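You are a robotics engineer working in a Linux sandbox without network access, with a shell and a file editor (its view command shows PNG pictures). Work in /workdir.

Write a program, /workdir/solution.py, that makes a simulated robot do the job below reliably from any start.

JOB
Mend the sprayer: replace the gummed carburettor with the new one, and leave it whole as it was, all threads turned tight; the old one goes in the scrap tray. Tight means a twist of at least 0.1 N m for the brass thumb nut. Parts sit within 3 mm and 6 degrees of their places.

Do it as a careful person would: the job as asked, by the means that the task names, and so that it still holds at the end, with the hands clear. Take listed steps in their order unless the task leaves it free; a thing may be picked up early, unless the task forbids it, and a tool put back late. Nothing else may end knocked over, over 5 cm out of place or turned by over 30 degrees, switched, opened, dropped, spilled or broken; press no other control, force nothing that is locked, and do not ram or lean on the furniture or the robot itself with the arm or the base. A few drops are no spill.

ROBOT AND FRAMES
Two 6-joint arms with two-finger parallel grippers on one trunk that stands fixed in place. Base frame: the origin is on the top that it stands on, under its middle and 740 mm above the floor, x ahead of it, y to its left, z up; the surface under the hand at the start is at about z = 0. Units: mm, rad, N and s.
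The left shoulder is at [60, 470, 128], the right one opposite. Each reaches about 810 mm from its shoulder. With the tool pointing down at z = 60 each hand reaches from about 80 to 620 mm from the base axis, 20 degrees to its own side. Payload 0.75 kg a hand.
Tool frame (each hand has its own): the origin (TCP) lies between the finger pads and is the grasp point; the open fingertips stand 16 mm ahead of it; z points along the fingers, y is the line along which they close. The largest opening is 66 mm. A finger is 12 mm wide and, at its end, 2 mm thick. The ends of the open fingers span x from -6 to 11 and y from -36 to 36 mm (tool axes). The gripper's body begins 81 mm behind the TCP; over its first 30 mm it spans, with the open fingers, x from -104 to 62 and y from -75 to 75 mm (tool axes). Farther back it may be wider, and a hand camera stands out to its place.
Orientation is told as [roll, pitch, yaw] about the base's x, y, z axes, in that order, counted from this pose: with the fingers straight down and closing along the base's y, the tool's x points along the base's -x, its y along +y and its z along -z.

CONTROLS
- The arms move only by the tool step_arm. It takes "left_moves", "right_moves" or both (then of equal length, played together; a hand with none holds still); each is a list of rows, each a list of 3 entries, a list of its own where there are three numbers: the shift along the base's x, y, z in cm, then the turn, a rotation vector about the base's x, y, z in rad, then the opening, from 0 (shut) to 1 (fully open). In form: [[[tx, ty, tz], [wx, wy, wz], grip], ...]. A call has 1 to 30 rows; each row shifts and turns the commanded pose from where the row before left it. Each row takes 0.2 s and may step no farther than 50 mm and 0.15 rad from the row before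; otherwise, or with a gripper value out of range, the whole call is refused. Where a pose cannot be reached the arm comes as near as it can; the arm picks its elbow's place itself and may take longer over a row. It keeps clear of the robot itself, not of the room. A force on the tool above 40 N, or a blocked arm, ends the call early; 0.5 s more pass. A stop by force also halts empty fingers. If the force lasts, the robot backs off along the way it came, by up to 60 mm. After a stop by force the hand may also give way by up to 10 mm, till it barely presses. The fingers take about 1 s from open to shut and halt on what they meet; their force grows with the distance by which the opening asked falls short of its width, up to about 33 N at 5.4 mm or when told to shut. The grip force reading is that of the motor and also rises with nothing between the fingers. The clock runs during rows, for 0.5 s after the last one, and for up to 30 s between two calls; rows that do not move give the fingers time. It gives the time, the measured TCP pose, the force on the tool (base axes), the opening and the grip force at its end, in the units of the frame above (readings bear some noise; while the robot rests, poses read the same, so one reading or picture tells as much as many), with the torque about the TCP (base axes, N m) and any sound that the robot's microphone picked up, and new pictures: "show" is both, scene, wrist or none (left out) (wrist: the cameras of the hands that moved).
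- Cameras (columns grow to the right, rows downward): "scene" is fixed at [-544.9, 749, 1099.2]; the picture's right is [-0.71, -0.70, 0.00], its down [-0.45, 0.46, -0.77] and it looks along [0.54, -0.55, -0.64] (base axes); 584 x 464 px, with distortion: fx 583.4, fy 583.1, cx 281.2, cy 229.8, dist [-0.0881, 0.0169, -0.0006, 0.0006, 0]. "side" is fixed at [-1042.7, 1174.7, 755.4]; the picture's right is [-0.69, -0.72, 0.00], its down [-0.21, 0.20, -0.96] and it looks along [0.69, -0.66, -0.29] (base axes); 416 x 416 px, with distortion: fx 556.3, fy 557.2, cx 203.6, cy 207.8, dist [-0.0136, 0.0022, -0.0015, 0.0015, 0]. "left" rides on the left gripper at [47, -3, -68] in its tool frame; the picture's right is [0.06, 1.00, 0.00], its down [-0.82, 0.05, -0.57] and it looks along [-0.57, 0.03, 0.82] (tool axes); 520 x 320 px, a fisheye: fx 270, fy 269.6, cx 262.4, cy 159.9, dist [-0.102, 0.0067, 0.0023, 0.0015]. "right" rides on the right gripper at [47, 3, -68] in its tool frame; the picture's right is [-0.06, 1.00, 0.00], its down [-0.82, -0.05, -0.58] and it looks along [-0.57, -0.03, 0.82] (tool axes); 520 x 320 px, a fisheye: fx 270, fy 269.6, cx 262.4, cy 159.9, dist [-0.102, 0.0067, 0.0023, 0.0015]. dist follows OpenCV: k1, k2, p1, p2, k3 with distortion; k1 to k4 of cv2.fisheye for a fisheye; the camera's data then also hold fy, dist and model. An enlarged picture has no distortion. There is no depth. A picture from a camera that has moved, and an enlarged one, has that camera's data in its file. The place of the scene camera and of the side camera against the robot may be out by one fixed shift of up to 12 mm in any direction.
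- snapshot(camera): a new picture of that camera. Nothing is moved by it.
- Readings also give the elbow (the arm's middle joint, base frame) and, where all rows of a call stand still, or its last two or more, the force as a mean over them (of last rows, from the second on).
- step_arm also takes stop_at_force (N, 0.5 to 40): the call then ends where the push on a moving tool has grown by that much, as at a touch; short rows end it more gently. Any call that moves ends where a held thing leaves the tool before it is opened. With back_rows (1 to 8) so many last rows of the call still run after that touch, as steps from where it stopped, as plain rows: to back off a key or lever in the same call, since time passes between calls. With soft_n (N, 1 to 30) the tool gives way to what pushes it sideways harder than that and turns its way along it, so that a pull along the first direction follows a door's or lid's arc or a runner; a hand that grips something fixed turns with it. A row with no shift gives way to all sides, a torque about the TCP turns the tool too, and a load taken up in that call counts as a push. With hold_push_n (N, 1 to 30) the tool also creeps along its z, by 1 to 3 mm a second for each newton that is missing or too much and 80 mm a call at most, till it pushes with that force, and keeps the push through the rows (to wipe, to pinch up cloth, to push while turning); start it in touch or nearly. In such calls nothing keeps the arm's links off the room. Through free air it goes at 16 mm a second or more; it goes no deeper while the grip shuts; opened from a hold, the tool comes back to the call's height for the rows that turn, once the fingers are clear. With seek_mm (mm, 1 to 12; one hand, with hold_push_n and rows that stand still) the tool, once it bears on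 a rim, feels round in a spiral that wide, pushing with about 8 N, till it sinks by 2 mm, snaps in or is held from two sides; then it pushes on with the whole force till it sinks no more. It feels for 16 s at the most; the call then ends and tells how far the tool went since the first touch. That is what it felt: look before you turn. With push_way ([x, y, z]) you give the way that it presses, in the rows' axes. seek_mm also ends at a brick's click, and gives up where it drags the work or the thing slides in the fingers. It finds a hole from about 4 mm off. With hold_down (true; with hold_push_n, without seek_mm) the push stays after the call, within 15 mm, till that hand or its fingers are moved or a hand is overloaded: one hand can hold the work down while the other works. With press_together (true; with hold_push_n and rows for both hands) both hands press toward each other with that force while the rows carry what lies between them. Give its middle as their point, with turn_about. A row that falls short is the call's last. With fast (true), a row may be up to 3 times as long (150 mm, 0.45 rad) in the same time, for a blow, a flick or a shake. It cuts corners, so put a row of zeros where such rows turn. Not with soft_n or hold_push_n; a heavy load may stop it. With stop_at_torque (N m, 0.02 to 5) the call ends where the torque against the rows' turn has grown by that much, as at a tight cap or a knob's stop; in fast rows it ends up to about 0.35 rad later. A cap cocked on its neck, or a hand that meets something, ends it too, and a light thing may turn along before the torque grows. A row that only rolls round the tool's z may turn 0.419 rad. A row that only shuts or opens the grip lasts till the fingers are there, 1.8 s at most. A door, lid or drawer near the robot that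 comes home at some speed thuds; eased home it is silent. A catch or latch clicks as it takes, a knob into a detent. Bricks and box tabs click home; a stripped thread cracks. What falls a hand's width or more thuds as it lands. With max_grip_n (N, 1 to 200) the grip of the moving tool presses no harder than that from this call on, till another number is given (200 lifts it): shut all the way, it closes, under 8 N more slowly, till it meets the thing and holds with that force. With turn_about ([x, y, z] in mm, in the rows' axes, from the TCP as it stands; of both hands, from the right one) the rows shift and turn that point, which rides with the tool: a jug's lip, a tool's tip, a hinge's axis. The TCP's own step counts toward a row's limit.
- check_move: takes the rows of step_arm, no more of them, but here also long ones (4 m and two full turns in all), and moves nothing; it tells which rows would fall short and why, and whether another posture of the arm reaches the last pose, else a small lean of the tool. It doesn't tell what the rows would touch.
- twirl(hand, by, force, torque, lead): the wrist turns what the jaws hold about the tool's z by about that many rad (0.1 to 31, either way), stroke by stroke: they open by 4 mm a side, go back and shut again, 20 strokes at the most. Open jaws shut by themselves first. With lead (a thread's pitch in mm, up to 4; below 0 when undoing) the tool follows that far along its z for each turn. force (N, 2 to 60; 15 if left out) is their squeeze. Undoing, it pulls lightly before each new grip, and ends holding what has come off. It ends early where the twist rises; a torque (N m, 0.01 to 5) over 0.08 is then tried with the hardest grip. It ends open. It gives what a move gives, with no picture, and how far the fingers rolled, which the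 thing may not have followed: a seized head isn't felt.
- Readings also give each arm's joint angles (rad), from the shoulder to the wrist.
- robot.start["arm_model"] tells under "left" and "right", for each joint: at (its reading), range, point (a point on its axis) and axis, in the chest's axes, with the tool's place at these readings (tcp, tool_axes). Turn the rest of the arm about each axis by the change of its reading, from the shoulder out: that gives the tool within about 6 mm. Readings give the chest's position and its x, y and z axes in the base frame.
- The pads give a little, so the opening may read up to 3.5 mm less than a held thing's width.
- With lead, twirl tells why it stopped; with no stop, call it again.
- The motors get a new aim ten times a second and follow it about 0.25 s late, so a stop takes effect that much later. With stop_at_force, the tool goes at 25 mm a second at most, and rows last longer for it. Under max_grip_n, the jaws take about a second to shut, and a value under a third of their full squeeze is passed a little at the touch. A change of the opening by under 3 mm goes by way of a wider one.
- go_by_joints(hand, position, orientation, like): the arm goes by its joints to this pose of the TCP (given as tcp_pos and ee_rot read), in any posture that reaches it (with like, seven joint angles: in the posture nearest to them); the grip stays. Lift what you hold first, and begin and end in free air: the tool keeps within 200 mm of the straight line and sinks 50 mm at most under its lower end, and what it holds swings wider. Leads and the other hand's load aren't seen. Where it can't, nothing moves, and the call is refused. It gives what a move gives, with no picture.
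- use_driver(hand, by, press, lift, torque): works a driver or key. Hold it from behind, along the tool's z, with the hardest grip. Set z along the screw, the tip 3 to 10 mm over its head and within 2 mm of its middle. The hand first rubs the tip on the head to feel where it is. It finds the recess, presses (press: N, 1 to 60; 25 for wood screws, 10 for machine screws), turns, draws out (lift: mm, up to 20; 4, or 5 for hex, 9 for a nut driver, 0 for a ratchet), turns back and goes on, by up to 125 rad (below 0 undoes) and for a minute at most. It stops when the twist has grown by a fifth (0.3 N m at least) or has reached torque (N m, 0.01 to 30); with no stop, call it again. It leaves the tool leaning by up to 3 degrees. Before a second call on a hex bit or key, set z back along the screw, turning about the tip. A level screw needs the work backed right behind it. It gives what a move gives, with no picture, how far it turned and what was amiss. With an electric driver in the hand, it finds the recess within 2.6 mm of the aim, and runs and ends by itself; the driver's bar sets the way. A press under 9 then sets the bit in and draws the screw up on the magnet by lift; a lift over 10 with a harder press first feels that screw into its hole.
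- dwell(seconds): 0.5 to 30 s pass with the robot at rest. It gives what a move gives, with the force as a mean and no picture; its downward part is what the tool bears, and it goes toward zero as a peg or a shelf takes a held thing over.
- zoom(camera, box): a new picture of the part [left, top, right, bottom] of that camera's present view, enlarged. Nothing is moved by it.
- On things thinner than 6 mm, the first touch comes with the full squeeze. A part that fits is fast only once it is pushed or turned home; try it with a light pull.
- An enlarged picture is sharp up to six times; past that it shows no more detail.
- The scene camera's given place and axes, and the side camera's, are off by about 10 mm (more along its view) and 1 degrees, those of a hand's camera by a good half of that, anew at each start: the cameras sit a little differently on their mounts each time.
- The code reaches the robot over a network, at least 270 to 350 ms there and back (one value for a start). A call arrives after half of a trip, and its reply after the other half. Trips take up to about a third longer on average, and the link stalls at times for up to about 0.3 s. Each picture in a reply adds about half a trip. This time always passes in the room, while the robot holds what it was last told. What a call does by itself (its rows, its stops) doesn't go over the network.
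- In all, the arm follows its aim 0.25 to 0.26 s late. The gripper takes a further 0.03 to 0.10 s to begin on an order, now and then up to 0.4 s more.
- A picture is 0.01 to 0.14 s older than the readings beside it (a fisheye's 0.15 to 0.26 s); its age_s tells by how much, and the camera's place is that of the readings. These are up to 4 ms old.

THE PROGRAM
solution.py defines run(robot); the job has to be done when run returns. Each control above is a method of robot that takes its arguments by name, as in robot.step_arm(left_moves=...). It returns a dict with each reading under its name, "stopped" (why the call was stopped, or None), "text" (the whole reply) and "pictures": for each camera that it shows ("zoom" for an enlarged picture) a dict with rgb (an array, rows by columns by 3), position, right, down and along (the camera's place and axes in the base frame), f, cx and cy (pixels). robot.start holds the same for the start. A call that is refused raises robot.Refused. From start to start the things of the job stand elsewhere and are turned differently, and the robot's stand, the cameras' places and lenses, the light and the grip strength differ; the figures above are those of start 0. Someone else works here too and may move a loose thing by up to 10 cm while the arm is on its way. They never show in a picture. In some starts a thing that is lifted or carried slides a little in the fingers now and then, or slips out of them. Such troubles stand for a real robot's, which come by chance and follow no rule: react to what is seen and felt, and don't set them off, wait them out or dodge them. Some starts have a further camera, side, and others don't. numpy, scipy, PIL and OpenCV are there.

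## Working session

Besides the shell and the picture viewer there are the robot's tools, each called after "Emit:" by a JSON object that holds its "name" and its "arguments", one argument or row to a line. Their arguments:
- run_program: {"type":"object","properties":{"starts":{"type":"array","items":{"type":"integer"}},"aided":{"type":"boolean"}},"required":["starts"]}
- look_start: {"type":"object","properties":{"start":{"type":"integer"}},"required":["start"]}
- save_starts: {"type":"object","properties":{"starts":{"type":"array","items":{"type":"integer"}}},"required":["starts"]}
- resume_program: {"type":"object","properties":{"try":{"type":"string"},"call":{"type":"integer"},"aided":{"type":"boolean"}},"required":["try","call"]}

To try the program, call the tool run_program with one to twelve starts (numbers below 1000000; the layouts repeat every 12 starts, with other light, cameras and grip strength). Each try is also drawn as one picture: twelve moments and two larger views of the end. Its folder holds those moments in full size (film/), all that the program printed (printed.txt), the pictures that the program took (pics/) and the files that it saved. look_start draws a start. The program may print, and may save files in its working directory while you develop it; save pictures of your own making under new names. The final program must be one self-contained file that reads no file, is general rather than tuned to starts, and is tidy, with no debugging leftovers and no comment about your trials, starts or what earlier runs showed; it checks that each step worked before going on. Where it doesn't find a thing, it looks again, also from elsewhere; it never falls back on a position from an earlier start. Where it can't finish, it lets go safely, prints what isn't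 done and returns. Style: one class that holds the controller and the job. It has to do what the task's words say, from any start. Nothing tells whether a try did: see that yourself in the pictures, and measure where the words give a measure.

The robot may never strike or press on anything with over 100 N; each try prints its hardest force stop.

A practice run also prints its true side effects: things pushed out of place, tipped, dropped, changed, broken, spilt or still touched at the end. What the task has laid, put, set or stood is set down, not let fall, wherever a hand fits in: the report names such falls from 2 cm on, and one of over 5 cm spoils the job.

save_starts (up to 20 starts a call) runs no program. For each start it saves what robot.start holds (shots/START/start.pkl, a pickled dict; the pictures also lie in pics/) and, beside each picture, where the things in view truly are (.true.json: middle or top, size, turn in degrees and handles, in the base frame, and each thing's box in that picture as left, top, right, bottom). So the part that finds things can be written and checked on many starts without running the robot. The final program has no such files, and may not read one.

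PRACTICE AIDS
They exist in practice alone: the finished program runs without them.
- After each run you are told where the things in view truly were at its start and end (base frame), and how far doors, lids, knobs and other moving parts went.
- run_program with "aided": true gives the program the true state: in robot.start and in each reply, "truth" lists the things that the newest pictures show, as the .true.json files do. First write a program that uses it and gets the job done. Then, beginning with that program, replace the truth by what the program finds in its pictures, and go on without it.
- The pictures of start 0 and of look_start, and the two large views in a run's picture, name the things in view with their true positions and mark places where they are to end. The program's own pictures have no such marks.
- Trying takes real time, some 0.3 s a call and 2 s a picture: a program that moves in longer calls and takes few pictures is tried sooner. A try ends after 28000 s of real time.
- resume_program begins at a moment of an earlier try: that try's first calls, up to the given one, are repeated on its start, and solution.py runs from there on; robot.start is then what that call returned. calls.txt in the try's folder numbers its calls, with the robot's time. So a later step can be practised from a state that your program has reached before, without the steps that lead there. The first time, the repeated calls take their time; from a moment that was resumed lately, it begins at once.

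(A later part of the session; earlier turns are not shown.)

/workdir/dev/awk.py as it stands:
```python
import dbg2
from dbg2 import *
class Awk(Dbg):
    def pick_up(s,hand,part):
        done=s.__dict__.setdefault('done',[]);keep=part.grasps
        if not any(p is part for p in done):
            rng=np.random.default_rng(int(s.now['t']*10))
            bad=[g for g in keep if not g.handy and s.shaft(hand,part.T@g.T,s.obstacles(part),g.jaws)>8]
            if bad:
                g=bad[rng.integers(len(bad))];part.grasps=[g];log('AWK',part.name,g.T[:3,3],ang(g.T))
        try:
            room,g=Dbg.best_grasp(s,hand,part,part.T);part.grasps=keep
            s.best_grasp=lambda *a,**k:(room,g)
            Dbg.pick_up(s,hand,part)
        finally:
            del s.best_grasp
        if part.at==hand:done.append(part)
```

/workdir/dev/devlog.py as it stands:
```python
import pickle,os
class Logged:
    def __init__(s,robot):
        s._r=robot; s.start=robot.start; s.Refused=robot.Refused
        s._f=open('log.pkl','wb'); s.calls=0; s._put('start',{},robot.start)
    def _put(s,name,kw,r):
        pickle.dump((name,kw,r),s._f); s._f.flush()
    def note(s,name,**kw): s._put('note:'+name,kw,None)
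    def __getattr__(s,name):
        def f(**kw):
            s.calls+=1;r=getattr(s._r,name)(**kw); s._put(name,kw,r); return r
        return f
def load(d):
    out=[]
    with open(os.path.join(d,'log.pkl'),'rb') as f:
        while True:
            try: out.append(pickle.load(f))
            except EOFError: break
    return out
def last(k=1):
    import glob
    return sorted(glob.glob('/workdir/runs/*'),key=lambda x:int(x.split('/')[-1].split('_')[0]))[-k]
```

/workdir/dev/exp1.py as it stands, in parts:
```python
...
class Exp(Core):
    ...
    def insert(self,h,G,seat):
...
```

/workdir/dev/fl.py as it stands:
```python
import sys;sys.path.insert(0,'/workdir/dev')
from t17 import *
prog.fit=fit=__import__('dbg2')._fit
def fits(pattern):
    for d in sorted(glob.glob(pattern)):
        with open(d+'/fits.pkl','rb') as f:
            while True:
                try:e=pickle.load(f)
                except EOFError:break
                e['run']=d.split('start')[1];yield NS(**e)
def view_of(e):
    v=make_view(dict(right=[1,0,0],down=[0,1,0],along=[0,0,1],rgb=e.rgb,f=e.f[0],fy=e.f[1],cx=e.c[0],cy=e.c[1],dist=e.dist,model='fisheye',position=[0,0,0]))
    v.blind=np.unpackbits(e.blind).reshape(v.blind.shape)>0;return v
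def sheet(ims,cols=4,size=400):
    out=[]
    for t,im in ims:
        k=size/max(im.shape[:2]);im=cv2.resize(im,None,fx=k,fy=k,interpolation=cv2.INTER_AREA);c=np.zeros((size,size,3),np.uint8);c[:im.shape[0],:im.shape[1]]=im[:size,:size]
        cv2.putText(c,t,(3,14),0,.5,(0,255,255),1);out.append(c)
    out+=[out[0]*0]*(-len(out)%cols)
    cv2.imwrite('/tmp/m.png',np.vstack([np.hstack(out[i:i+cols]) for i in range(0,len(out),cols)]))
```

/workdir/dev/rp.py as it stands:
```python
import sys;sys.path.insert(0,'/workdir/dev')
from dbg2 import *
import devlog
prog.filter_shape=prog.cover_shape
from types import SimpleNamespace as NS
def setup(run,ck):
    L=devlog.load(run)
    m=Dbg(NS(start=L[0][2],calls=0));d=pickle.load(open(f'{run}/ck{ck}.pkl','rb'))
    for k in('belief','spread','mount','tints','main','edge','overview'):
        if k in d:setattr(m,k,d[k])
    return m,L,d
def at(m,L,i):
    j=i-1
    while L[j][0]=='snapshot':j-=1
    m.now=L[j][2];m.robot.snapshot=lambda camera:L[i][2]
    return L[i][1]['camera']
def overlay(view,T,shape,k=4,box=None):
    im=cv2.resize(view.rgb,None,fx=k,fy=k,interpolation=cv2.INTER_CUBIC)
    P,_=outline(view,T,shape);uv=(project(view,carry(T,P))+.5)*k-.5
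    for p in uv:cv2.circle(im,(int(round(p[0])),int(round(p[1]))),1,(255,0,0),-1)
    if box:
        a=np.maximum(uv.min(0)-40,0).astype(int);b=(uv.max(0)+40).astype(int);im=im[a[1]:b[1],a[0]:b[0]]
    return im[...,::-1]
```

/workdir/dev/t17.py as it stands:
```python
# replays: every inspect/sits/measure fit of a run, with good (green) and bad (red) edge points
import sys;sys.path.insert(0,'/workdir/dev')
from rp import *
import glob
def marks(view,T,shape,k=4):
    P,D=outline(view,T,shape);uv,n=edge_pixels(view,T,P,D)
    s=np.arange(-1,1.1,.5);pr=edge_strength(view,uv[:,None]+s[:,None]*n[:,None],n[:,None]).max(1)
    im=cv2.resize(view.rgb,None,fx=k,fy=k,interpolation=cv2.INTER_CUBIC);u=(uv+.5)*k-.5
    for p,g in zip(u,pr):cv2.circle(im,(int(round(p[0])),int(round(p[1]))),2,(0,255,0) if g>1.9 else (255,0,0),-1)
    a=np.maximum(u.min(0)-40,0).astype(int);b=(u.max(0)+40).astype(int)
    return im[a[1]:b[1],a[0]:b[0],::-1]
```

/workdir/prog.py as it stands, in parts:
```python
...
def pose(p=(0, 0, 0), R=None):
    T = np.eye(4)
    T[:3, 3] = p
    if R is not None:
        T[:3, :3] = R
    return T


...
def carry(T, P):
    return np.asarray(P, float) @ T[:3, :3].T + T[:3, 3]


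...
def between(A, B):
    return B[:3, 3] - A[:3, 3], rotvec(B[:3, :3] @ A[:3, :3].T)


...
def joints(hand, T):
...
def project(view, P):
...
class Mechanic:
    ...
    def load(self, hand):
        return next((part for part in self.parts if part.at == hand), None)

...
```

Emit:
{"name": "run_program", "arguments": {
  "starts": [252,253,255,256,257,258,259,262]
}}

```text
start 252: the program ran to its end; ended at 903 s after 494 calls; force stops 0; side effects: none; picture: runs/028_start252/film.png
truly, at the start (base frame, mm): new carburettor middle [179.0, -92.0, 15.0], turned -15.0 degrees; cream filter housing middle [145.0, 60.0, 178.0], turned -90.0 degrees; black filter cover middle [145.0, 60.0, 194.0], turned -90.0 degrees; brass thumb nut middle [145.0, 82.0, 211.0], turned -90.0 degrees; brass thumb nut middle [145.0, 38.0, 211.0], turned -90.0 degrees; gummed carburettor middle [141.0, 60.0, 157.0], turned -90.0 degrees; scrap tray top [37.0, -207.0, 4.0], turned 124.0 degrees; carburettor leaflet middle [435.0, 63.0, 133.0], turned -80.0 degrees; scrap tray middle [37.0, -207.0, 12.0], turned 124.0 degrees
truly, at the end (base frame, mm): new carburettor middle [169.0, -105.0, 15.0], turned -30.0 degrees; cream filter housing middle [113.0, 271.0, 6.0], turned -58.0 degrees; yellow filter foam middle [113.0, 271.0, 15.0], turned -58.0 degrees; black filter cover middle [263.0, 332.0, 10.0], turned -59.0 degrees; brass thumb nut middle [57.0, 182.0, 8.0], turned 78.0 degrees; brass thumb nut middle [217.0, 226.0, 8.0], turned -12.0 degrees; gummed carburettor middle [25.0, -203.0, 19.0], turned -59.0 degrees; scrap tray top [37.0, -207.0, 4.0], turned 124.0 degrees; carburettor leaflet middle [435.0, 63.0, 133.0], turned -80.0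 degrees
Trying to put the gummed carburettor in the scrap tray: the fingers close to 44 mm instead of 35
Trying to fit the new carburettor: the fingers close to 40 mm instead of 35
Trying to fit the new carburettor: the fingers close to 43 mm instead of 35
Trying to fit the new carburettor: the fingers close to 43 mm instead of 35
Trying to fit the new carburettor: the fingers close to 43 mm instead of 35
Trying to fit the new carburettor: the fingers close to 43 mm instead of 35
Trying to fit the new carburettor: the new carburettor is not found
Not done: fit the new carburettor; refit the filter housing; refit the filter cover; tighten the first nut; tighten the second nut

start 253: the program ran to its end; ended at 1185 s after 565 calls; force stops 0; side effects: none; picture: runs/028_start253/film.png
truly, at the start (base frame, mm): new carburettor middle [126.0, -248.0, 15.0], turned -90.0 degrees; cream filter housing middle [145.0, 60.0, 178.0], turned -90.0 degrees; black filter cover middle [145.0, 60.0, 194.0], turned -90.0 degrees; brass thumb nut middle [145.0, 82.0, 211.0], turned -90.0 degrees; brass thumb nut middle [145.0, 38.0, 211.0], turned -90.0 degrees; gummed carburettor middle [141.0, 60.0, 157.0], turned -90.0 degrees; scrap tray top [181.0, -116.0, 4.0], turned 171.0 degrees; carburettor leaflet middle [408.0, -5.0, 133.0], turned -80.0 degrees; scrap tray middle [181.0, -116.0, 12.0], turned 171.0 degrees
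truly, at the end (base frame, mm): new carburettor middle [140.0, 61.0, 157.0], turned -90.0 degrees; cream filter housing middle [144.0, 61.0, 178.0], turned -90.0 degrees; black filter cover middle [145.0, 61.0, 194.0], turned -90.0 degrees; brass thumb nut middle [118.0, 209.0, 8.0], turned 114.0 degrees; brass thumb nut middle [-3.0, 149.0, 8.0], turned 107.0 degrees; gummed carburettor middle [178.0, -128.0, 19.0], turned -39.0 degrees; scrap tray top [181.0, -116.0, 4.0], turned 171.0 degrees
Trying to put the gummed carburettor in the scrap tray: the fingers close to 40 mm instead of 35
Trying to put the gummed carburettor in the scrap tray: the fingers close to 44 mm instead of 35
Trying to fit the new carburettor: the fingers close to 43 mm instead of 35
Trying to fit the new carburettor: the fingers close to 44 mm instead of 35
Trying to tighten the first nut: row 1 steps farther than a row can; nothing moved
Trying to tighten the first nut: row 1 steps farther than a row can; nothing moved
Trying to tighten the first nut: row 1 steps farther than a row can; nothing moved
Trying to tighten the first nut: row 1 steps farther than a row can; nothing moved
Trying to tighten the first nut: the nut does not take the thread
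Trying to tighten the first nut: row 1 steps farther than a row can; nothing moved
Not done: tighten the first nut; tighten the second nut

start 255: the program ran to its end; ended at 1066 s after 502 calls; force stops 0; side effects: none; picture: runs/028_start255/film.png
truly, at the start (base frame, mm): new carburettor middle [257.0, 176.0, 15.0], turned -119.0 degrees; cream filter housing middle [155.0, 40.0, 178.0], turned 90.0 degrees; black filter cover middle [155.0, 40.0, 194.0], turned 90.0 degrees; brass thumb nut middle [155.0, 18.0, 211.0], turned 90.0 degrees; brass thumb nut middle [155.0, 62.0, 211.0], turned 90.0 degrees; gummed carburettor middle [159.0, 40.0, 157.0], turned 90.0 degrees; scrap tray top [235.0, 390.0, 4.0], turned 90.0 degrees; scrap tray middle [235.0, 390.0, 12.0], turned 90.0 degrees
truly, at the end (base frame, mm): new carburettor middle [159.0, 41.0, 157.0], turned 89.0 degrees; cream filter housing middle [154.0, 41.0, 178.0], turned 90.0 degrees; yellow filter foam middle [154.0, 39.0, 186.0], turned 91.0 degrees; black filter cover middle [155.0, 40.0, 194.0], turned 92.0 degrees; brass thumb nut middle [155.0, 18.0, 211.0], turned -126.0 degrees; brass thumb nut middle [155.0, 62.0, 211.0], turned -139.0 degrees; gummed carburettor middle [234.0, 371.0, 19.0], turned 119.0 degrees; scrap tray top [235.0, 390.0, 4.0], turned 90.0 degrees; scrap tray middle [235.0, 390.0, 12.0], turned 90.0 degrees
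Trying to fit the new carburettor: the fingers close to 43 mm instead of 35
The sprayer is mended.

start 256: the program ran to its end; ended at 1077 s after 510 calls; force stops 0; side effects: none; picture: runs/028_start256/film.png
truly, at the start (base frame, mm): new carburettor middle [208.0, -155.0, 16.0], turned -162.0 degrees; cream filter housing middle [145.0, -40.0, 178.0], turned -90.0 degrees; black filter cover middle [145.0, -40.0, 194.0], turned -90.0 degrees; brass thumb nut middle [145.0, -18.0, 211.0], turned -90.0 degrees; brass thumb nut middle [145.0, -62.0, 211.0], turned -90.0 degrees; gummed carburettor middle [140.0, -40.0, 157.0], turned -90.0 degrees; scrap tray top [39.0, -201.0, 4.0], turned -112.0 degrees
truly, at the end (base frame, mm): new carburettor middle [140.0, -41.0, 157.0], turned -89.0 degrees; cream filter housing middle [146.0, -39.0, 178.0], turned -90.0 degrees; black filter cover middle [146.0, -39.0, 194.0], turned -90.0 degrees; brass thumb nut middle [145.0, -18.0, 211.0], turned 172.0 degrees; brass thumb nut middle [145.0, -62.0, 211.0], turned 101.0 degrees; gummed carburettor middle [30.0, -200.0, 19.0], turned -81.0 degrees; scrap tray top [39.0, -201.0, 4.0], turned -112.0 degrees; carburettor leaflet middle [402.0, 81.0, 133.0], turned -85.0 degrees
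Trying to tighten the first nut: the nut does not take the thread
The sprayer is mended.

start 257: the program ran to its end; ended at 1157 s after 523 calls; force stops 0; side effects: none; picture: runs/028_start257/film.png
truly, at the start (base frame, mm): new carburettor middle [-3.0, -147.0, 15.0], turned -36.0 degrees; cream filter housing middle [145.0, -40.0, 178.0], turned -90.0 degrees; black filter cover middle [145.0, -40.0, 194.0], turned -90.0 degrees; brass thumb nut middle [145.0, -18.0, 211.0], turned -90.0 degrees; brass thumb nut middle [145.0, -62.0, 211.0], turned -90.0 degrees; gummed carburettor middle [140.0, -40.0, 157.0], turned -90.0 degrees; scrap tray top [142.0, -291.0, 4.0], turned -101.0 degrees; scrap tray middle [142.0, -291.0, 12.0], turned -101.0 degrees
truly, at the end (base frame, mm): new carburettor middle [140.0, -40.0, 157.0], turned -90.0 degrees; cream filter housing middle [146.0, -40.0, 178.0], turned -90.0 degrees; black filter cover middle [146.0, -41.0, 194.0], turned -90.0 degrees; brass thumb nut middle [145.0, -18.0, 211.0], turned 81.0 degrees; brass thumb nut middle [145.0, -62.0, 211.0], turned 69.0 degrees; gummed carburettor middle [145.0, -279.0, 19.0], turned -97.0 degrees; scrap tray top [142.0, -291.0, 4.0], turned -101.0 degrees; scrap tray middle [142.0, -291.0, 12.0], turned -101.0 degrees
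Trying to fit the new carburettor: the fingers close to 43 mm instead of 35
Trying to fit the new carburettor: the fingers close to 43 mm instead of 35
Trying to fit the new carburettor: the fingers close to 43 mm instead of 35
The sprayer is mended.

start 258: the program ran to its end; ended at 573 s after 259 calls; force stops 0; side effects: new carb is still touched; picture: runs/028_start258/film.png
truly, at the start (base frame, mm): new carburettor middle [302.0, -26.0, 15.0], turned -3.0 degrees; cream filter housing middle [155.0, 40.0, 178.0], turned 90.0 degrees; black filter cover middle [155.0, 40.0, 194.0], turned 90.0 degrees; brass thumb nut middle [155.0, 18.0, 211.0], turned 90.0 degrees; brass thumb nut middle [155.0, 62.0, 211.0], turned 90.0 degrees; gummed carburettor middle [159.0, 40.0, 157.0], turned 90.0 degrees; scrap tray top [230.0, 286.0, 4.0], turned 75.0 degrees; scrap tray middle [230.0, 286.0, 12.0], turned 75.0 degrees
truly, at the end (base frame, mm): new carburettor middle [320.0, 419.0, 312.0], turned 178.0 degrees; cream filter housing middle [316.0, 78.0, 6.0], turned -149.0 degrees; yellow filter foam middle [317.0, 78.0, 15.0], turned -149.0 degrees; black filter cover middle [27.0, 278.0, 10.0], turned 121.0 degrees; brass thumb nut middle [75.0, 217.0, 8.0], turned 167.0 degrees; brass thumb nut middle [313.0, 147.0, 8.0], turned 166.0 degrees; gummed carburettor middle [232.0, 285.0, 19.0], turned 105.0 degrees; scrap tray top [230.0, 286.0, 4.0], turned 75.0 degrees; scrap tray middle [230.0, 286.0, 12.0], turned 75.0 degrees
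Trying to fit the new carburettor: the fingers close to 43 mm instead of 35
Trying to fit the new carburettor: the fingers close to 41 mm instead of 35
Trying to fit the new carburettor: the fingers close to 43 mm instead of 35
Trying to fit the new carburettor: the fingers close to 43 mm instead of 35
Trying to fit the new carburettor: the fingers close to 43 mm instead of 35
Trying to fit the new carburettor: the fingers close to 43 mm instead of 35
Not done: fit the new carburettor; refit the filter housing; refit the filter cover; tighten the first nut; tighten the second nut

start 259: the program ran to its end; ended at 893 s after 418 calls; force stops 0; side effects: none; picture: runs/028_start259/film.png
truly, at the start (base frame, mm): new carburettor middle [160.0, -203.0, 15.0], turned 27.0 degrees; cream filter housing middle [145.0, -40.0, 178.0], turned -90.0 degrees; black filter cover middle [145.0, -40.0, 194.0], turned -90.0 degrees; brass thumb nut middle [145.0, -18.0, 211.0], turned -90.0 degrees; brass thumb nut middle [145.0, -62.0, 211.0], turned -90.0 degrees; gummed carburettor middle [140.0, -40.0, 157.0], turned -90.0 degrees; scrap tray top [28.0, -171.0, 4.0], turned 6.0 degrees; carburettor leaflet middle [401.0, -1.0, 133.0], turned -109.0 degrees
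truly, at the end (base frame, mm): new carburettor middle [140.0, -41.0, 157.0], turned -91.0 degrees; cream filter housing middle [144.0, -41.0, 178.0], turned -90.0 degrees; black filter cover middle [145.0, -41.0, 194.0], turned -90.0 degrees; brass thumb nut middle [221.0, -238.0, 8.0], turned 167.0 degrees; brass thumb nut middle [367.0, -324.0, 8.0], turned 82.0 degrees; gummed carburettor middle [28.0, -175.0, 19.0], turned -144.0 degrees; scrap tray top [28.0, -171.0, 4.0], turned 6.0 degrees
Trying to tighten the first nut: row 1 steps farther than a row can; nothing moved
Trying to tighten the first nut: row 1 steps farther than a row can; nothing moved
Trying to tighten the first nut: row 1 steps farther than a row can; nothing moved
Trying to tighten the first nut: row 1 steps farther than a row can; nothing moved
Trying to tighten the first nut: row 1 steps farther than a row can; nothing moved
Trying to tighten the first nut: row 1 steps farther than a row can; nothing moved
Not done: tighten the first nut; tighten the second nut

start 262: the program ran to its end; ended at 642 s after 318 calls; force stops 0; side effects: none; picture: runs/028_start262/film.png
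truly, at the start (base frame, mm): new carburettor middle [38.0, 120.0, 15.0], turned -140.0 degrees; cream filter housing middle [145.0, 60.0, 178.0], turned -90.0 degrees; yellow filter foam middle [145.0, 60.0, 186.0], turned -90.0 degrees; black filter cover middle [145.0, 60.0, 194.0], turned -90.0 degrees; brass thumb nut middle [145.0, 82.0, 211.0], turned -90.0 degrees; brass thumb nut middle [145.0, 38.0, 211.0], turned -90.0 degrees; gummed carburettor middle [141.0, 60.0, 157.0], turned -90.0 degrees; scrap tray top [44.0, -165.0, 4.0], turned 147.0 degrees; carburettor leaflet middle [351.0, 72.0, 133.0], turned -89.0 degrees
truly, at the end (base frame, mm): new carburettor middle [38.0, 120.0, 15.0], turned -140.0 degrees; cream filter housing middle [248.0, 360.0, 6.0], turned -90.0 degrees; yellow filter foam middle [249.0, 360.0, 15.0], turned -90.0 degrees; black filter cover middle [160.0, 287.0, 10.0], turned -60.0 degrees; brass thumb nut middle [117.0, 211.0, 8.0], turned 75.0 degrees; brass thumb nut middle [-2.0, 230.0, 8.0], turned -12.0 degrees; gummed carburettor middle [137.0, -88.0, 15.0], turned 115.0 degrees; scrap tray top [44.0, -165.0, 4.0], turned 147.0 degrees; scrap tray middle [44.0, -165.0, 12.0], turned 147.0 degrees; carburettor leaflet middle [351.0, 72.0, 133.0], turned -89.0 degrees
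Trying to put the gummed carburettor in the scrap tray: the fingers close to 44 mm instead of 35
Trying to put the gummed carburettor in the scrap tray: there is no free way for the hand
Trying to put the gummed carburettor in the scrap tray: there is no free way for the hand
Trying to put the gummed carburettor in the scrap tray: there is no free way for the hand
Trying to put the gummed carburettor in the scrap tray: there is no free way for the hand
Trying to put the gummed carburettor in the scrap tray: there is no free way for the hand
Trying to clear the right hand: there is no free way for the hand
Trying to clear the right hand: there is no free way for the hand
Trying to clear the right hand: there is no free way for the hand
Trying to clear the right hand: there is no free way for the hand
Trying to clear the right hand: there is no free way for the hand
Trying to clear the right hand: there is no free way for the hand
Not done: put the gummed carburettor in the scrap tray; fit the new carburettor; refit the filter housing; refit the filter cover; tighten the first nut; tighten the second nut
```

```bash
cd /workdir; n=$(grep -n RECOVER runs/028_start259/trace.txt | head -1| cut -d: -f1); sed -n "$((n-6)),$((n+8))p" runs/028_start259/trace.txt | cut -c1-170; echo; n=$(grep -n RECOVER runs/028_start256/trace.txt | head -1| cut -d: -f1); sed -n "$((n-42)),$((n))p" runs/028_start256/trace.txt | grep -v " aim \|close_in\| lower" | cut -c1-150; echo;  n=$(grep -n RECOVER runs/028_start262/trace.txt | head -1| cut -d: -f1); sed -n "$((n-10)),$((n+8))p" runs/028_start262/trace.txt | cut -c1-150; ls runs/028_start255/fits | sed -n 24,34p
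```

```text
351 t=782 r aim n=5 [139.6 -18.4 240. ] [   0.2    0.3 -119.5] F [1.8 8.9 5.9] Mz -0.04 o 18.2 g 33.7 
352 t=784 r aim n=5 [138.6 -18.8 237.5] [  -0.2   -0.  -119.3] F [0.6 6.8 4.2] Mz -0.05 o 18.2 g 32.9 
353 t=786 r aim n=5 [139.3 -18.2 235.4] [  -0.1   -0.  -119.6] F [0.4 6.7 4.4] Mz -0.03 o 18.2 g 32.9 
354 t=788 r aim n=5 [140.2 -18.1 235.2] [   0.     0.2 -120. ] F [1.4 7.8 5.4] Mz 0.02 o 18.2 g 33.1 
355 t=790 r lower n=15 [140.4 -17.4 227.6] [   0.     0.2 -119.9] F [-1.6 -2.5 -2.7] Mz 0.0 o 18.2 g 33.4 row 7 (right hand): the force on the tool changed by as much as 
356 t=790 r start_thread n=14 [140.4 -17.4 227.6] [   0.     0.2 -119.9] F [-1.6 -2.5 -2.7] Mz 0.0 o 18.2 g 33.4 row 7 (right hand): the force on the tool changed by as m
RECOVER [('gummed carburettor', 'tray'), ('new carburettor', 'engine'), ('filter housing with its foam', 'engine'), ('filter cover', 'engine'), ('thumb nut', 'right'), ('
357 t=792 l recover n=1 [296.2 412.2 327.1] [0.4 0.3 0.3] F [-0.5  1.4  0.4] Mz -0.01 o 66.0 g 0.1 
358 t=793 r recover.rise n=3 [141.1 -18.9 281. ] [  -0.1    0.3 -119.4] F [ -2.2 -13.8  -9.2] Mz 0.04 o 18.2 g 32.6 
359 t=794 r follow n=1 [141.6 -16.7 269. ] [   0.2   -0.3 -119.8] F [0.8 8.4 6.2] Mz 0.0 o 18.2 g 33.2 
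    fit 64 check_hold 0.92 doubt 0.2 [-0.2  0.  -0.6] [-0. -1.  0.]
      held [ 0.5 -0.  20.4] [ -0.   -3.9 179.7]
    fit 65 inspect 0.86 doubt 0.1 [ 0.1 -0.   0.1] [-0. -0.  0.]
362 t=798 r aim n=6 [141.3 -17.3 231. ] [   0.2   -0.4 -119.9] F [ 3.3 16.9  6.4] Mz -0.02 o 18.2 g 32.9 
363 t=800 r aim n=6 [141.1 -17.6 235.3] [   0.1   -0.4 -119.8] F [ 3.3 17.9  5.8] Mz -0.05 o 18.2 g 32.5 

306 t=655 r grasp n=1 [ 295.3 -221.7   16.2] [  -0.4   22.8 -179.9] F [0.8 2.5 4.2] Mz -0.22 o 18.5 g 33.2 
307 t=656 r pick_up.rise n=3 [ 293.3 -226.9   32.6] [   1.    22.2 -179.1] F [-1.4  0.2 -8.3] Mz 0.16 o 18.5 g 32.7 
308 t=658 r pick_up.rise n=3 [ 296.3 -227.3   96.7] [   1.    22.7 -179.5] F [ 0.   0.5 -7.5] Mz 0.1 o 18.5 g 32.5 
    fit 53 check_hold 1.00 doubt 0.0 [ 0.1 -0.  -0.4] [ 0.  0. -0.]
      held [ 2.2  0.2 18.9] [   0.5   22.8 -179.7]
310 t=660 r follow n=4 [ 280.3 -196.6  119.3] [  -0.4   22.2 -150.3] F [ 1.   1.6 -4.8] Mz 0.0 o 18.5 g 32.7 
    fit 54 check_hold 1.00 doubt 0.0 [ 0.1 -0.  -0.1] [-0.  -0.  -0.1]
      held [ 2.2  0.2 19. ] [   0.5   22.8 -179.6]
312 t=663 r set_down.go n=4 [ 284.9 -191.9   70.3] [  -1.8   24.2 -150.2] F [0.5 0.9 4.7] Mz -0.13 o 18.5 g 33.2 
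316 t=671 r release n=1 [ 283.8 -193.3   16.2] [  -0.7   22.8 -149.6] F [-0.2  0.7  0.9] Mz -0.06 o 40.6 g 0.1 
317 t=673 r set_down.rise n=5 [ 286.3 -194.3  112.6] [   0.3   22.4 -150.2] F [ 0.8  1.8 -7.2] Mz 0.09 o 40.6 g 0.0 
318 t=678 r follow n=20 [ 296.3 -184.4  123.8] [-0.8  3.3 60.4] F [ 7.1 10.3  0.6] Mz 0.06 o 40.6 g 0.0 
    search 1 brass 0.77 [ 292.6 -185.     0.     0. ] 0.0s next 0.24
    fit 55 measure 0.96 doubt 0.1 [-1.2  1.  -0.1] [-0.   0.   1.1]
320 t=680 r pick_up.go n=5 [ 291.2 -183.1   57.3] [-0.3 -1.2 59.5] F [1.3 0.9 3.9] Mz 0.07 o 40.6 g 0.1 
    fit 56 measure 0.98 doubt 0.1 [-0.2 -1.5  0. ] [0.  0.  0.3]
327 t=691 r grasp n=1 [ 292.9 -184.    19. ] [-0.1 -0.4 60. ] F [1.1 2.6 5.6] Mz 0.06 o 18.5 g 32.9 
328 t=692 r pick_up.rise n=3 [ 289.8 -189.1   30.6] [ 0.1  1.2 59.8] F [ 0.3  1.  -7.8] Mz -0.07 o 18.5 g 32.9 
329 t=694 r pick_up.rise n=3 [ 293.  -186.5   99.6] [-0.   1.2 59.5] F [ 0.2  1.5 -6.4] Mz -0.05 o 18.5 g 33.5 
    fit 57 check_hold 0.96 doubt 0.0 [-0.2 -0.4 -0.2] [ 0.1 -0.1 -0. ]
      held [ 2.7  0.  19.2] [ 0.2  0.2 60. ]
332 t=702 r follow n=31 [145.  -12.3 269.1] [   0.2   -4.2 -120.2] F [ 4.7 23.   9.7] Mz 0.02 o 18.4 g 32.8 
    fit 58 check_hold 0.83 doubt 1.0 [-0.9 -1.6 -1.8] [-0.8  0.5 -0. ]
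      held [ 4.5  0.1 21. ] [ 0.9  0.7 60. ]
335 t=715 r follow n=49 [ 288.7 -199.3  135.6] [ -1.1   0.6 -89.7] F [1.  0.5 3.2] Mz 0.0 o 18.4 g 33.3 
    fit 59 check_hold 0.96 doubt 0.0 [ 0.1  0.2 -0.1] [-0.2  0.2 -0. ]
      held [ 4.3  0.1 21.1] [ 1.1  0.9 60. ]
337 t=717 r set_down.go n=5 [ 290.2 -194.4   63. ] [ -0.2  -1.1 -90.2] F [0.2 0.8 4.4] Mz -0.01 o 18.4 g 32.9 
342 t=727 r release n=1 [ 290.7 -195.8   23.4] [ -0.3  -1.7 -89.3] F [ 2.3  1.9 -0.7] Mz 0.0 o 40.4 g 0.1 
343 t=728 r set_down.rise n=4 [ 290.1 -196.9  113.2] [ -0.9  -2.8 -89.8] F [ 1.2  0.2 -5.9] Mz -0.04 o 40.4 g 0.1 
RECOVER [('gummed carburettor', 'tray'), ('new carburettor', 'engine'), ('filter housing with its foam', 'engine'), ('filter cover', 'engine'), ('thum

173 t=415 r follow n=16 [129.  -85.8 125.3] [ -0.7  15.7 -59.9] F [-1.7 -8.  -0.4] Mz 0.12 o 56.7 g 0.1 
    search 1 other 0.81 [130.9 -89.9   0.  120. ] 0.5s next 0.56
    fit 26 measure 0.96 doubt 1.1 [ 1.  -3.8  2.2] [-0.  -0.2 -0.5]
175 t=418 r pick_up.go n=3 [128.5 -75.1  76.9] [  0.4  17.4 -60.8] F [0.  0.6 4.2] Mz 0.13 o 56.7 g 0.1 
    fit 27 measure 0.97 doubt 0.4 [ 0.  -0.5  0.6] [-0.1 -0.  -0. ]
177 t=419 r close_in.go n=1 [127.5 -79.5  66.7] [  0.3  17.5 -61. ] F [-0.4  1.6  3.9] Mz 0.15 o 56.7 g 0.1 
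178 t=421 r aim n=5 [130.  -79.9  58.3] [ -0.   17.  -60.5] F [0.6 0.9 4. ] Mz 0.14 o 56.7 g 0.1 
179 t=424 r close_in n=9 [131.4 -79.4  33.1] [ -0.   17.  -60.5] F [0.3 1.9 4.5] Mz 0.1 o 56.7 g 0.1 
180 t=425 r close_in n=2 [131.5 -79.3  28.1] [ -0.   16.9 -60.5] F [0.7 1.7 4.7] Mz 0.14 o 56.7 g 0.1 
181 t=427 r grasp n=1 [131.  -79.7  26.7] [ -0.1  17.2 -60.6] F [0.9 2.8 7.5] Mz 0.13 o 43.6 g 33.0 
RECOVER [('gummed carburettor', 'bench'), ('new carburettor', 'bench'), ('filter housing with its foam', 'bench'), ('filter cover', 'bench'), ('thumb 
182 t=428 l recover n=1 [298.2 406.3 339.7] [ 1.9 -0.2 -0.2] F [-1.3  1.1 -2.3] Mz -0.03 o 65.9 g 0.1 
183 t=430 r recover n=1 [131.1 -79.7  26.7] [ -0.   17.2 -60.6] F [ 1.1  1.7 -0.2] Mz 0.0 o 57.4 g 0.0 
184 t=432 r recover.rise n=5 [129.5 -83.3 130.4] [ -1.4  16.1 -61. ] F [ 0.2  1.1 -5.7] Mz -0.1 o 57.4 g 0.0 
AWK gummed carburettor [-16.1  -2.   30.2] [  0.  -17.2 180. ]
185 t=434 r follow n=5 [143.5 -99.5 138. ] [  0.4 -15.8 -60.1] F [ -1.2 -10.3  -2. ] Mz 0.01 o 57.4 g 0.1 
    search 1 other 0.54 [142.6 -89.7   0.  -10. ] 0.6s next 0.49
    fit 28 measure 0.38 doubt 2.6 [-7.   0.5 -0. ] [ 0.1 -0.1 -7.2]
187 t=438 r follow n=7 [133.4 -85.3 312.4] [  0.3  -1.1 -69.4] F [-1.1 -6.  -7.4] Mz -0.03 o 57.4 g 0.1 
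023_check_hold.jpg
024_check_hold.jpg
025_measure.jpg
026_measure.jpg
027_measure.jpg
028_measure.jpg
029_check_hold.jpg
030_check_hold.jpg
031_measure.jpg
032_measure.jpg
033_check_hold.jpg
```

```bash
cd /workdir && cat > /tmp/a.py <<'E'
import sys;sys.path.insert(0,'/workdir/dev')
from fl import *
E=[e for e in fits('runs/028_start25[258]') if e.tag=='measure' and 'new carb' in e.job and e.score>.6]
print(len(E))
def crop(e):
    v=view_of(e);P=np.array([[x,y,z] for x in(-32,32) for y in(-38,20) for z in(0,30)]);uv=project(v,carry(e.T,P));a=np.maximum(uv.min(0),0).astype(int);b=uv.max(0).astype(int)
    im=v.rgb[a[1]:b[1],a[0]:b[0],::-1];return cv2.resize(im,None,fx=4,fy=4,interpolation=cv2.INTER_CUBIC)
sheet([('%s:%d'%(e.run,e.n),crop(e)) for e in E[1::2][:12]],4,420)
E
python3 /tmp/a.py
```

```text
28
```

View /tmp/m.png

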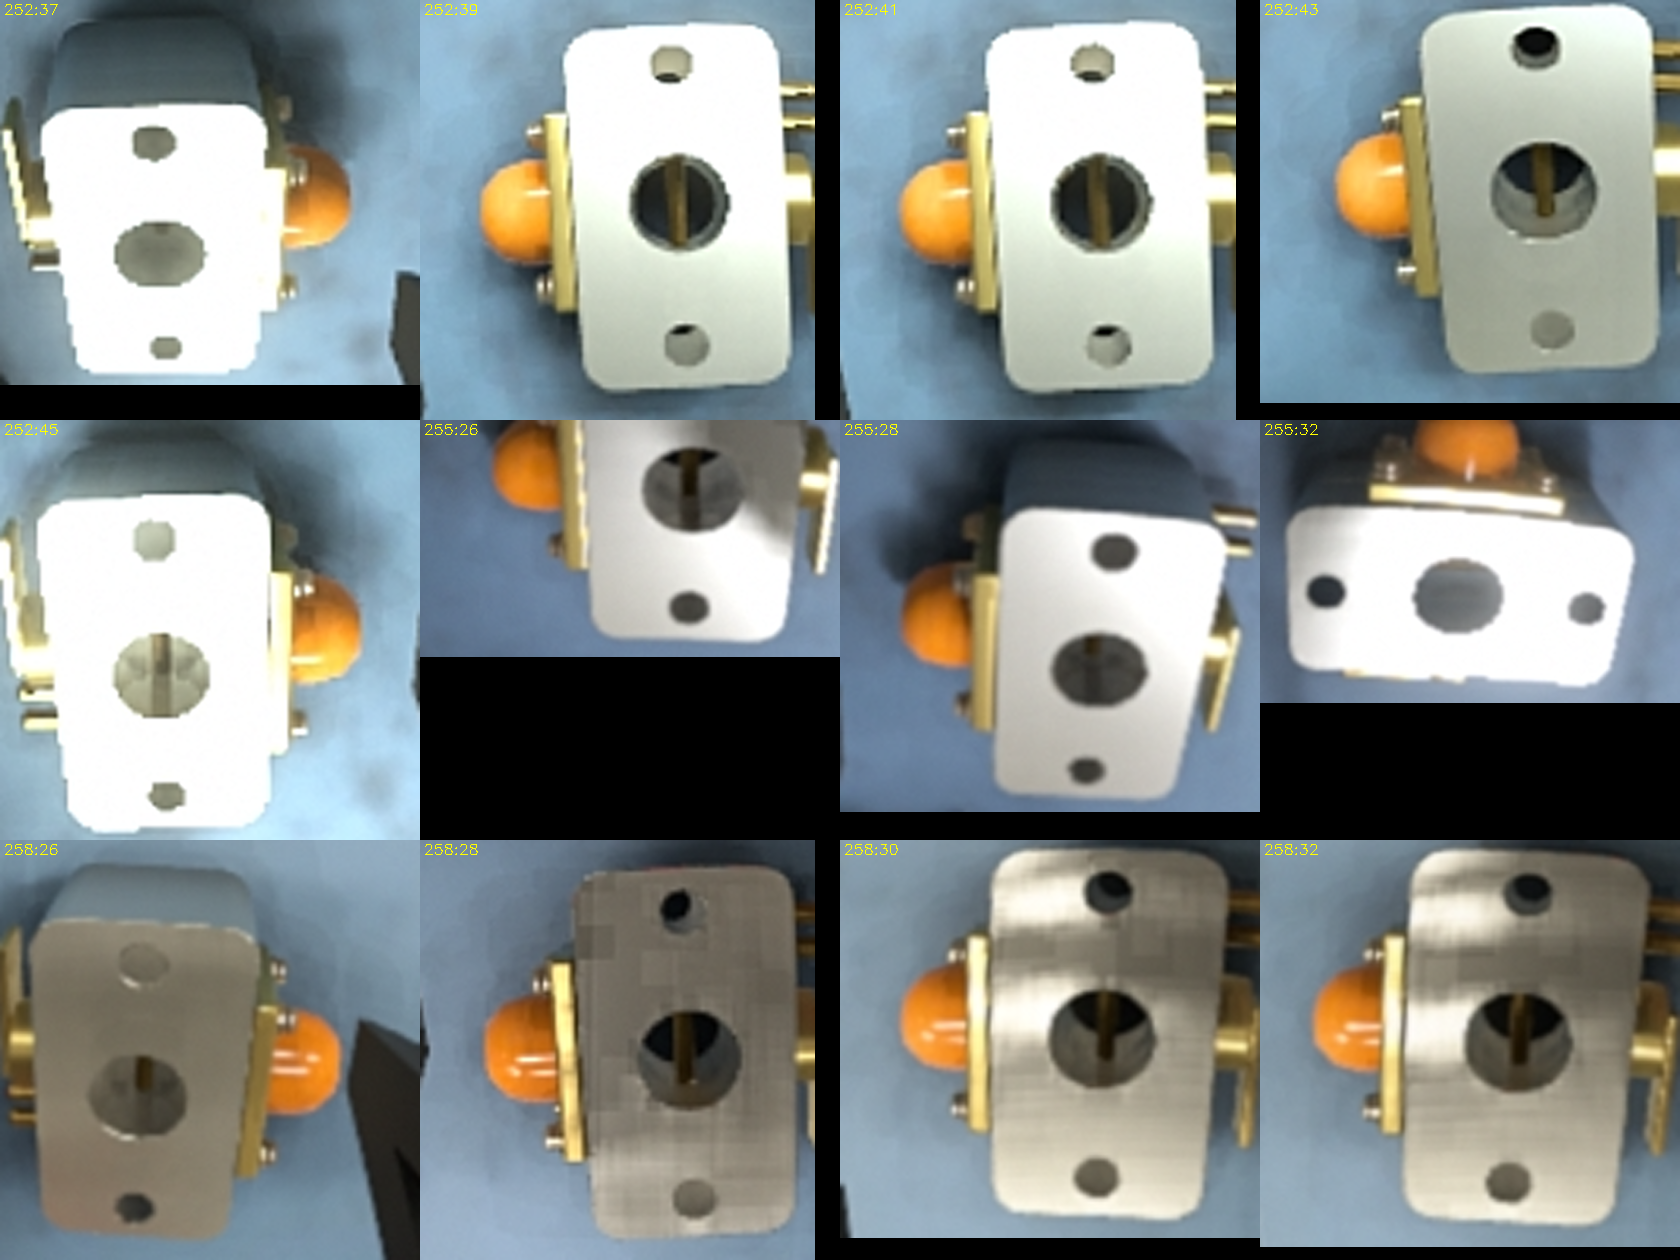

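```bash
cd /workdir && cat > /tmp/a.py <<'E'
import sys;sys.path.insert(0,'/workdir/dev')
from rp import *
for run in('028_start259','028_start253','027_start247'):
    L=devlog.load('runs/'+run);told={h:DOWN for h in SIDE};prev={h:0 for h in SIDE};errs=[]
    for i,(n,k,r) in enumerate(L):
        if n!='step_arm':continue
        h='left' if 'left_moves' in k else 'right';T=told[h];tot=0
        for row in k[h+'_moves']:T=Rotation.from_rotvec(row[1]).as_matrix()@T;tot+=np.linalg.norm(row[1])
        e=r[h+'_ee_rot'];R=rz(e[2])@ry(e[1])@rx(e[0])@DOWN;st=r['stopped']
        told[h]=T if (not st or 'changed by' in st) else R
        err=np.degrees(np.arccos(min(1,told[h][:,2]@R[:,2])));errs.append(err)
        if st and 'changed by' in st and tot>0 or err>prev[h]+3:print(run,i,h,len(k[h+'_moves']),'turn %.2f err %.1f'%(tot,err),(st or '')[:200])
        prev[h]=err
    print(np.percentile(errs,[10,50,90,100]))
E
python3 /tmp/a.py | head -30; sed -n '/AWK thumb/,+32p' runs/028_start259/trace.txt | grep "aim\|lower\|right_up\|go\|grasp\|close" | head -20| cut -c1-170
```

```text
028_start259 204 right 30 turn 3.17 err 24.7 
028_start259 205 right 5 turn 0.52 err 33.1 
[ 0.5  2.2 32.8 34.5]
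028_start253 331 left 23 turn 2.59 err 21.3 
[ 0.4  1.7 23.5 25.1]
[0.6 1.5 2.4 3.8]
314 t=721 r pick_up.go n=5 [ 252.5 -278.6   50.5] [  0.1 -22.9 150.3] F [ 0.6 -0.4  5.3] Mz 0.14 o 40.0 g 0.0 
316 t=723 r close_in.go n=1 [ 251.7 -277.7   43.1] [ -0.2 -22.9 150.2] F [ 1.6 -0.9  5.2] Mz 0.15 o 40.0 g 0.0 
317 t=725 r aim n=5 [ 251.6 -277.4   36.6] [ -0.2 -22.9 150.1] F [1.9 0.8 4.2] Mz 0.13 o 40.0 g 0.0 
318 t=726 r close_in n=4 [ 251.7 -277.6   24.5] [ -0.1 -22.9 150.2] F [1.5 0.1 4.4] Mz 0.14 o 40.0 g 0.0 
319 t=728 r close_in n=2 [ 250.9 -278.    21.1] [ -0.1 -22.9 150.2] F [ 0.8 -0.2  5.6] Mz 0.18 o 40.0 g 0.0 
320 t=729 r grasp n=1 [ 250.7 -278.    20.7] [  0.2 -23.  149.8] F [-1.6 -1.5  3.3] Mz -0.01 o 18.7 g 33.2 
326 t=738 r set_down.go n=4 [ 214.6 -222.2   68.9] [ -0.9 -23.9  90.7] F [-0.4  0.7  4.3] Mz 0.16 o 18.7 g 32.9 
327 t=740 r aim n=5 [ 216.8 -224.4   55.3] [  0.  -24.2  89.6] F [1.2 1.6 5.6] Mz 0.2 o 18.7 g 32.8 
328 t=742 r lower n=7 [ 218.1 -223.6   28.7] [ -0.  -24.3  89.5] F [0.2 0.3 4.1] Mz 0.15 o 18.7 g 33.1 
329 t=745 r lower n=17 [ 217.4 -223.7   20. ] [  0.1 -24.3  89.1] F [ 0.2  0.9 -2.9] Mz -0.16 o 18.7 g 32.4 row 10 (right hand): the force on the tool changed by as much 
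334 t=754 r pick_up.go n=5 [ 219.4 -219.3   54.1] [  -0.6    0.3 -179.6] F [1.  0.4 4.8] Mz -0.04 o 39.7 g 0.0 
336 t=756 r close_in.go n=1 [ 215.9 -221.1   43.1] [  -0.2    0.4 -179.8] F [1.4 0.4 3.8] Mz -0.01 o 39.7 g 0.1 
337 t=758 r aim n=5 [ 215.5 -221.4   35.4] [   0.1    0.1 -179.8] F [0.1 1.7 3.9] Mz -0.03 o 39.7 g 0.0 
338 t=760 r aim n=5 [ 216.8 -221.9   35.1] [  0.2   0.1 179.9] F [1.3 2.  4.8] Mz 0.05 o 39.7 g 0.0 
339 t=762 r close_in n=4 [ 217.  -221.7   24.6] [  0.1   0.  179.8] F [-0.1  2.1  5. ] Mz -0.01 o 39.7 g 0.0 
```

```bash
cd /workdir && cat > /tmp/a.py <<'E'
import sys;sys.path.insert(0,'/workdir/dev')
from rp import *
np.set_printoptions(precision=2)
for run,ii in(('028_start259',(203,204,205,206,207)),('028_start253',(330,331,332))):
    L=devlog.load('runs/'+run)
    for i in ii:
        n,k,r=L[i]
        if n!='step_arm':print(i,n);continue
        h='left' if 'left_moves' in k else 'right'
        print(i,h,len(k[h+'_moves']),np.array(r[h+'_tcp_pos']),np.array(r[h+'_ee_rot']),np.array(r[h+'_joint angles']),[l for l in r['text'].split('\n') if not l.startswith(('left','right','chest','t:'))])
    n,k,r=L[ii[1]];print(np.array([np.r_[x[0],x[1]] for x in k[h+'_moves']])[::3])
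E
python3 /tmp/a.py | cut -c1-330; grep -n "^20[0-9] \|^21[0-2]" runs/028_start259/trace.txt | cut -c1-130; grep -n "^33[0-5] " runs/028_start253/trace.txt | cut -c1-130
```

```text
203 snapshot
204 right 30 [ 106.4 -110.7  280.9] [-0.07  0.41  1.58] [ 1.5   0.3   0.    1.04 -0.13  2.19 -0.15] []
205 right 5 [ 108.9 -109.6  279.6] [-0.07  0.4   1.51] [ 1.48  0.31  0.    1.04 -0.1   2.19 -0.09] []
206 snapshot
207 right 15 [152.3 -32.1 234.6] [-0.04  0.35 -0.04] [1.22 0.41 0.   1.02 0.33 1.84 1.33] []
[[ 0.04 -0.03  3.04 -0.   -0.   -0.  ]
 [ 0.04 -0.03  3.04 -0.   -0.   -0.  ]
 [-0.79  0.48 -0.    0.01  0.   -0.13]
 [-0.73  0.46 -0.03  0.01  0.   -0.13]
 [-0.6   0.47 -0.04  0.01  0.   -0.13]
 [-0.43  0.49 -0.05  0.    0.   -0.13]
 [-0.22  0.53 -0.05  0.    0.   -0.13]
 [-0.01  0.57 -0.04  0.    0.   -0.13]
 [ 0.21  0.61 -0.03  0.    0.   -0.13]
 [ 0.37  0.66  0.58  0.    0.   -0.13]]
330 snapshot
331 left 23 [ 82.7 -71.4 260.9] [ 0.   -0.18 -1.18] [ 1.55  0.78  0.    0.25 -0.07  1.95  0.34] []
332 snapshot
[[-0.    0.01  2.36  0.    0.    0.  ]
 [ 0.43  0.84  2.98  0.    0.   -0.13]
 [ 0.43  0.83  1.78  0.    0.   -0.13]
 [ 0.43  0.83 -0.01  0.    0.   -0.13]
 [ 0.43  0.83 -0.01  0.    0.   -0.13]
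 [ 0.43  0.83 -0.    0.    0.   -0.13]
 [ 0.43  0.83  0.    0.    0.   -0.13]
 [ 0.43  0.83  0.    0.    0.   -0.13]]
231:200 t=478 r grasp n=1 [ 180.8 -192.2   25.3] [   0.2   23.2 -151.2] F [-1.5 -1.2  2.3] Mz 0.12 o 56.1 g 32.4 
232:201 t=480 r pick_up.rise n=3 [ 178.6 -197.1   40.3] [   1.4   21.8 -150.6] F [ 0.7  0.6 -8.9] Mz 0.22 o 56.1 g 32.8 
233:202 t=481 r pick_up.rise n=3 [ 177.4 -195.8   98.5] [   1.    21.4 -150.4] F [ 0.   1.2 -7.3] Mz 0.13 o 56.1 g 32.3 
236:205 t=489 r follow n=35 [ 106.2 -114.7  282.1] [-0.9 24.1 89.9] F [-1.5 -8.6 -5. ] Mz -0.03 o 56.1 g 32.9 
239:207 t=494 r aim n=15 [149.2 -36.4 239.1] [-1.6 22.2 -0. ] F [ 6.  13.5  9.3] Mz 0.11 o 56.1 g 32.8 
240:208 t=496 r aim n=6 [148.4 -38.4 237.4] [-0.8 22.9 -0. ] F [ 5.4 15.7  5.8] Mz 0.06 o 56.1 g 33.0 
241:209 t=498 r aim n=6 [148.9 -37.9 239.3] [-0.3 22.8  0.1] F [ 6.8 16.9  5.2] Mz 0.08 o 56.1 g 33.6 
242:210 t=500 r aim n=6 [148.9 -39.3 243.2] [-0.1 22.9  0.4] F [ 5.9 16.2  5.3] Mz 0.09 o 56.1 g 33.1 
243:211 t=504 r lower n=13 [148.1 -39.9 226.6] [ 0.2 23.1  0.4] F [ 6.7 17.4  4.7] Mz 0.11 o 56.1 g 32.0 
244:212 t=507 r lower n=14 [147.2 -39.9 175.8] [ 0.5 23.1  0. ] F [ 5.2 16.2  2. ] Mz 0.07 o 56.1 g 32.3 
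376:331 t=719 l follow n=23 [ 85.8 -72.1 261.4] [ -0.8 -10.5 -64.6] F [ 0.3  1.5 -2.7] Mz 0.03 o 56.2 g 26.9 
379:333 t=724 l aim n=18 [147.3  62.4 248.8] [  -4.1  -14.2 -179. ] F [  4.5 -14.8   4.4] Mz -0.05 o 56.2 g 27.0 
380:334 t=726 l aim n=5 [151.3  62.5 245.7] [  -1.2  -11.5 -179.1] F [  5.6 -15.5   4.6] Mz -0.07 o 56.2 g 27.2 
381:335 t=728 l aim n=5 [149.3  61.4 246.6] [  -1.1  -11.4 -179.2] F [  4.  -13.8   4.3] Mz -0.03 o 56.2 g 27.0 
```

```bash
cd /workdir && cat > /tmp/a.py <<'E'
import sys;sys.path.insert(0,'/workdir/dev')
from rp import *
import glob,collections
np.set_printoptions(precision=2)
L=devlog.load('runs/028_start259');print(L[204][2]['text']);print({k:v for k,v in L[204][2].items() if not k.startswith(('left','right','text'))},L[203-1][2]['t'])
# commanded minus read joints, and lags between the sum of rows and the move
D=[];C=collections.Counter();short=[]
for run in sorted(glob.glob('runs/02[78]*')):
    L=devlog.load(run);now=L[0][2]
    rd=lambda r,h:pose(r[h+'_tcp_pos'],rz(r[h+'_ee_rot'][2])@ry(r[h+'_ee_rot'][1])@rx(r[h+'_ee_rot'][0])@DOWN)
    for i,(n,k,r) in enumerate(L):
        if n!='step_arm':continue
        h='left' if 'left_moves' in k else 'right';T=rd(now,h)
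        for row in k[h+'_moves']:T=pose(T[:3,3]+10*np.array(row[0]),Rotation.from_rotvec(row[1]).as_matrix()@T[:3,:3])
        d,w=between(rd(r,h),T);q=joints(h,rd(r,h))
        if not r['stopped']:
            D.append([np.linalg.norm(d),np.linalg.norm(w),q[4],q[2]-CRANK])
            if D[-1][0]>22 or D[-1][1]>.1 or q[4]>2.16 or q[2]-CRANK<.3:short.append((run[-3:],i,len(k[h+'_moves']),np.round(D[-1],2).tolist()))
        now=r
D=np.array(D);print(np.percentile(D,[0.1,1,50,99,99.9],0));print(len(short));[print(s) for s in short[:30]]
E
python3 /tmp/a.py | cut -c1-250
```

```text
t: 488.0
left_tcp_pos: [304.9, 408.9, 326.1]
left_ee_rot: [0.0, -0.021, -0.004]
left_force: [-0.3, -0.1, 0.4]
left_ft_torque: [0.0, -0.01, -0.02]
left_opening: 66.0
left_grip_force: 0.1
left_joint angles: [0.25, -0.316, 0.0, 1.566, -0.007, 1.871, 0.243]
left_elbow: [26.6, 481.2, 432.6]
right_tcp_pos: [106.4, -110.7, 280.9]
right_ee_rot: [-0.075, 0.405, 1.578]
right_force: [-0.7, -12.8, -8.6]
right_ft_torque: [0.3, -0.09, 0.03]
right_opening: 56.1
right_grip_force: 31.9
right_joint angles: [1.501, 0.304, 0.0, 1.04, -0.131, 2.194, -0.15]
right_elbow: [69.7, -325.3, 398.5]
right hand out of reach, approached as far as the arm can: row 22 (row 22: joint 5 at its end (1 is at the shoulder); short by 4.0 mm and 0.07 rad)
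right joints allow a turn about the tool's z of: [3.142, -2.793]
chest position: [-0.0, 0.1, 128.0]
chest axes: [[1.0, 0.0, 0.0], [0.0, 1.0, 0.0], [0.0, 0.0, 1.0]]
{'stopped': None, 't': 488.0, 'chest position': [-0.0, 0.1, 128.0], 'chest axes': [[1.0, 0.0, 0.0], [0.0, 1.0, 0.0], [0.0, 0.0, 1.0]], 'pictures': {}} 481.2
[[ 0.    0.    0.44  0.19]
 [ 0.1   0.    0.61  0.47]
 [ 1.57  0.01  1.62  1.14]
 [13.9   0.05  2.07  2.36]
 [21.58  0.63  2.12  2.43]]
25
('240', 188, 4, [5.91, 0.02, 1.76, 0.29])
('241', 230, 16, [130.37, 0.36, 2.07, 0.0])
('243', 119, 25, [2.68, 0.04, 1.83, 0.14])
('243', 281, 3, [19.26, 0.03, 1.72, 0.25])
('244', 236, 20, [10.18, 0.05, 2.17, 0.34])
('244', 238, 3, [7.17, 0.03, 2.17, 0.33])
('247', 215, 8, [68.42, 0.27, 2.18, 0.32])
('249', 140, 15, [0.33, 0.03, 1.73, 0.28])
('249', 211, 30, [122.71, 2.7, 1.98, 0.1])
('250', 157, 21, [3.27, 0.05, 1.88, 0.18])
('252', 164, 4, [8.01, 0.01, 1.77, 0.27])
('253', 165, 17, [4.38, 0.03, 1.74, 0.3])
('253', 331, 23, [148.46, 2.0, 1.95, 0.05])
('255', 119, 25, [2.09, 0.03, 1.79, 0.2])
('255', 291, 12, [22.07, 0.03, 1.26, 1.63])
('258', 176, 27, [3.98, 0.05, 1.86, 0.22])
('258', 247, 24, [14.79, 0.2, 1.93, 0.13])
('259', 204, 30, [54.66, 1.12, 2.19, 0.84])
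('259', 205, 5, [32.5, 0.46, 2.19, 0.84])
('262', 164, 22, [5.32, 0.04, 1.88, 0.16])
('262', 290, 3, [0.54, 0.54, 2.0, 0.67])
('262', 292, 3, [0.22, 1.04, 2.0, 0.67])
('262', 294, 3, [0.32, 1.04, 2.0, 0.67])
('262', 296, 3, [0.32, 1.04, 2.0, 0.67])
('262', 298, 3, [0.22, 1.04, 2.0, 0.67])
```

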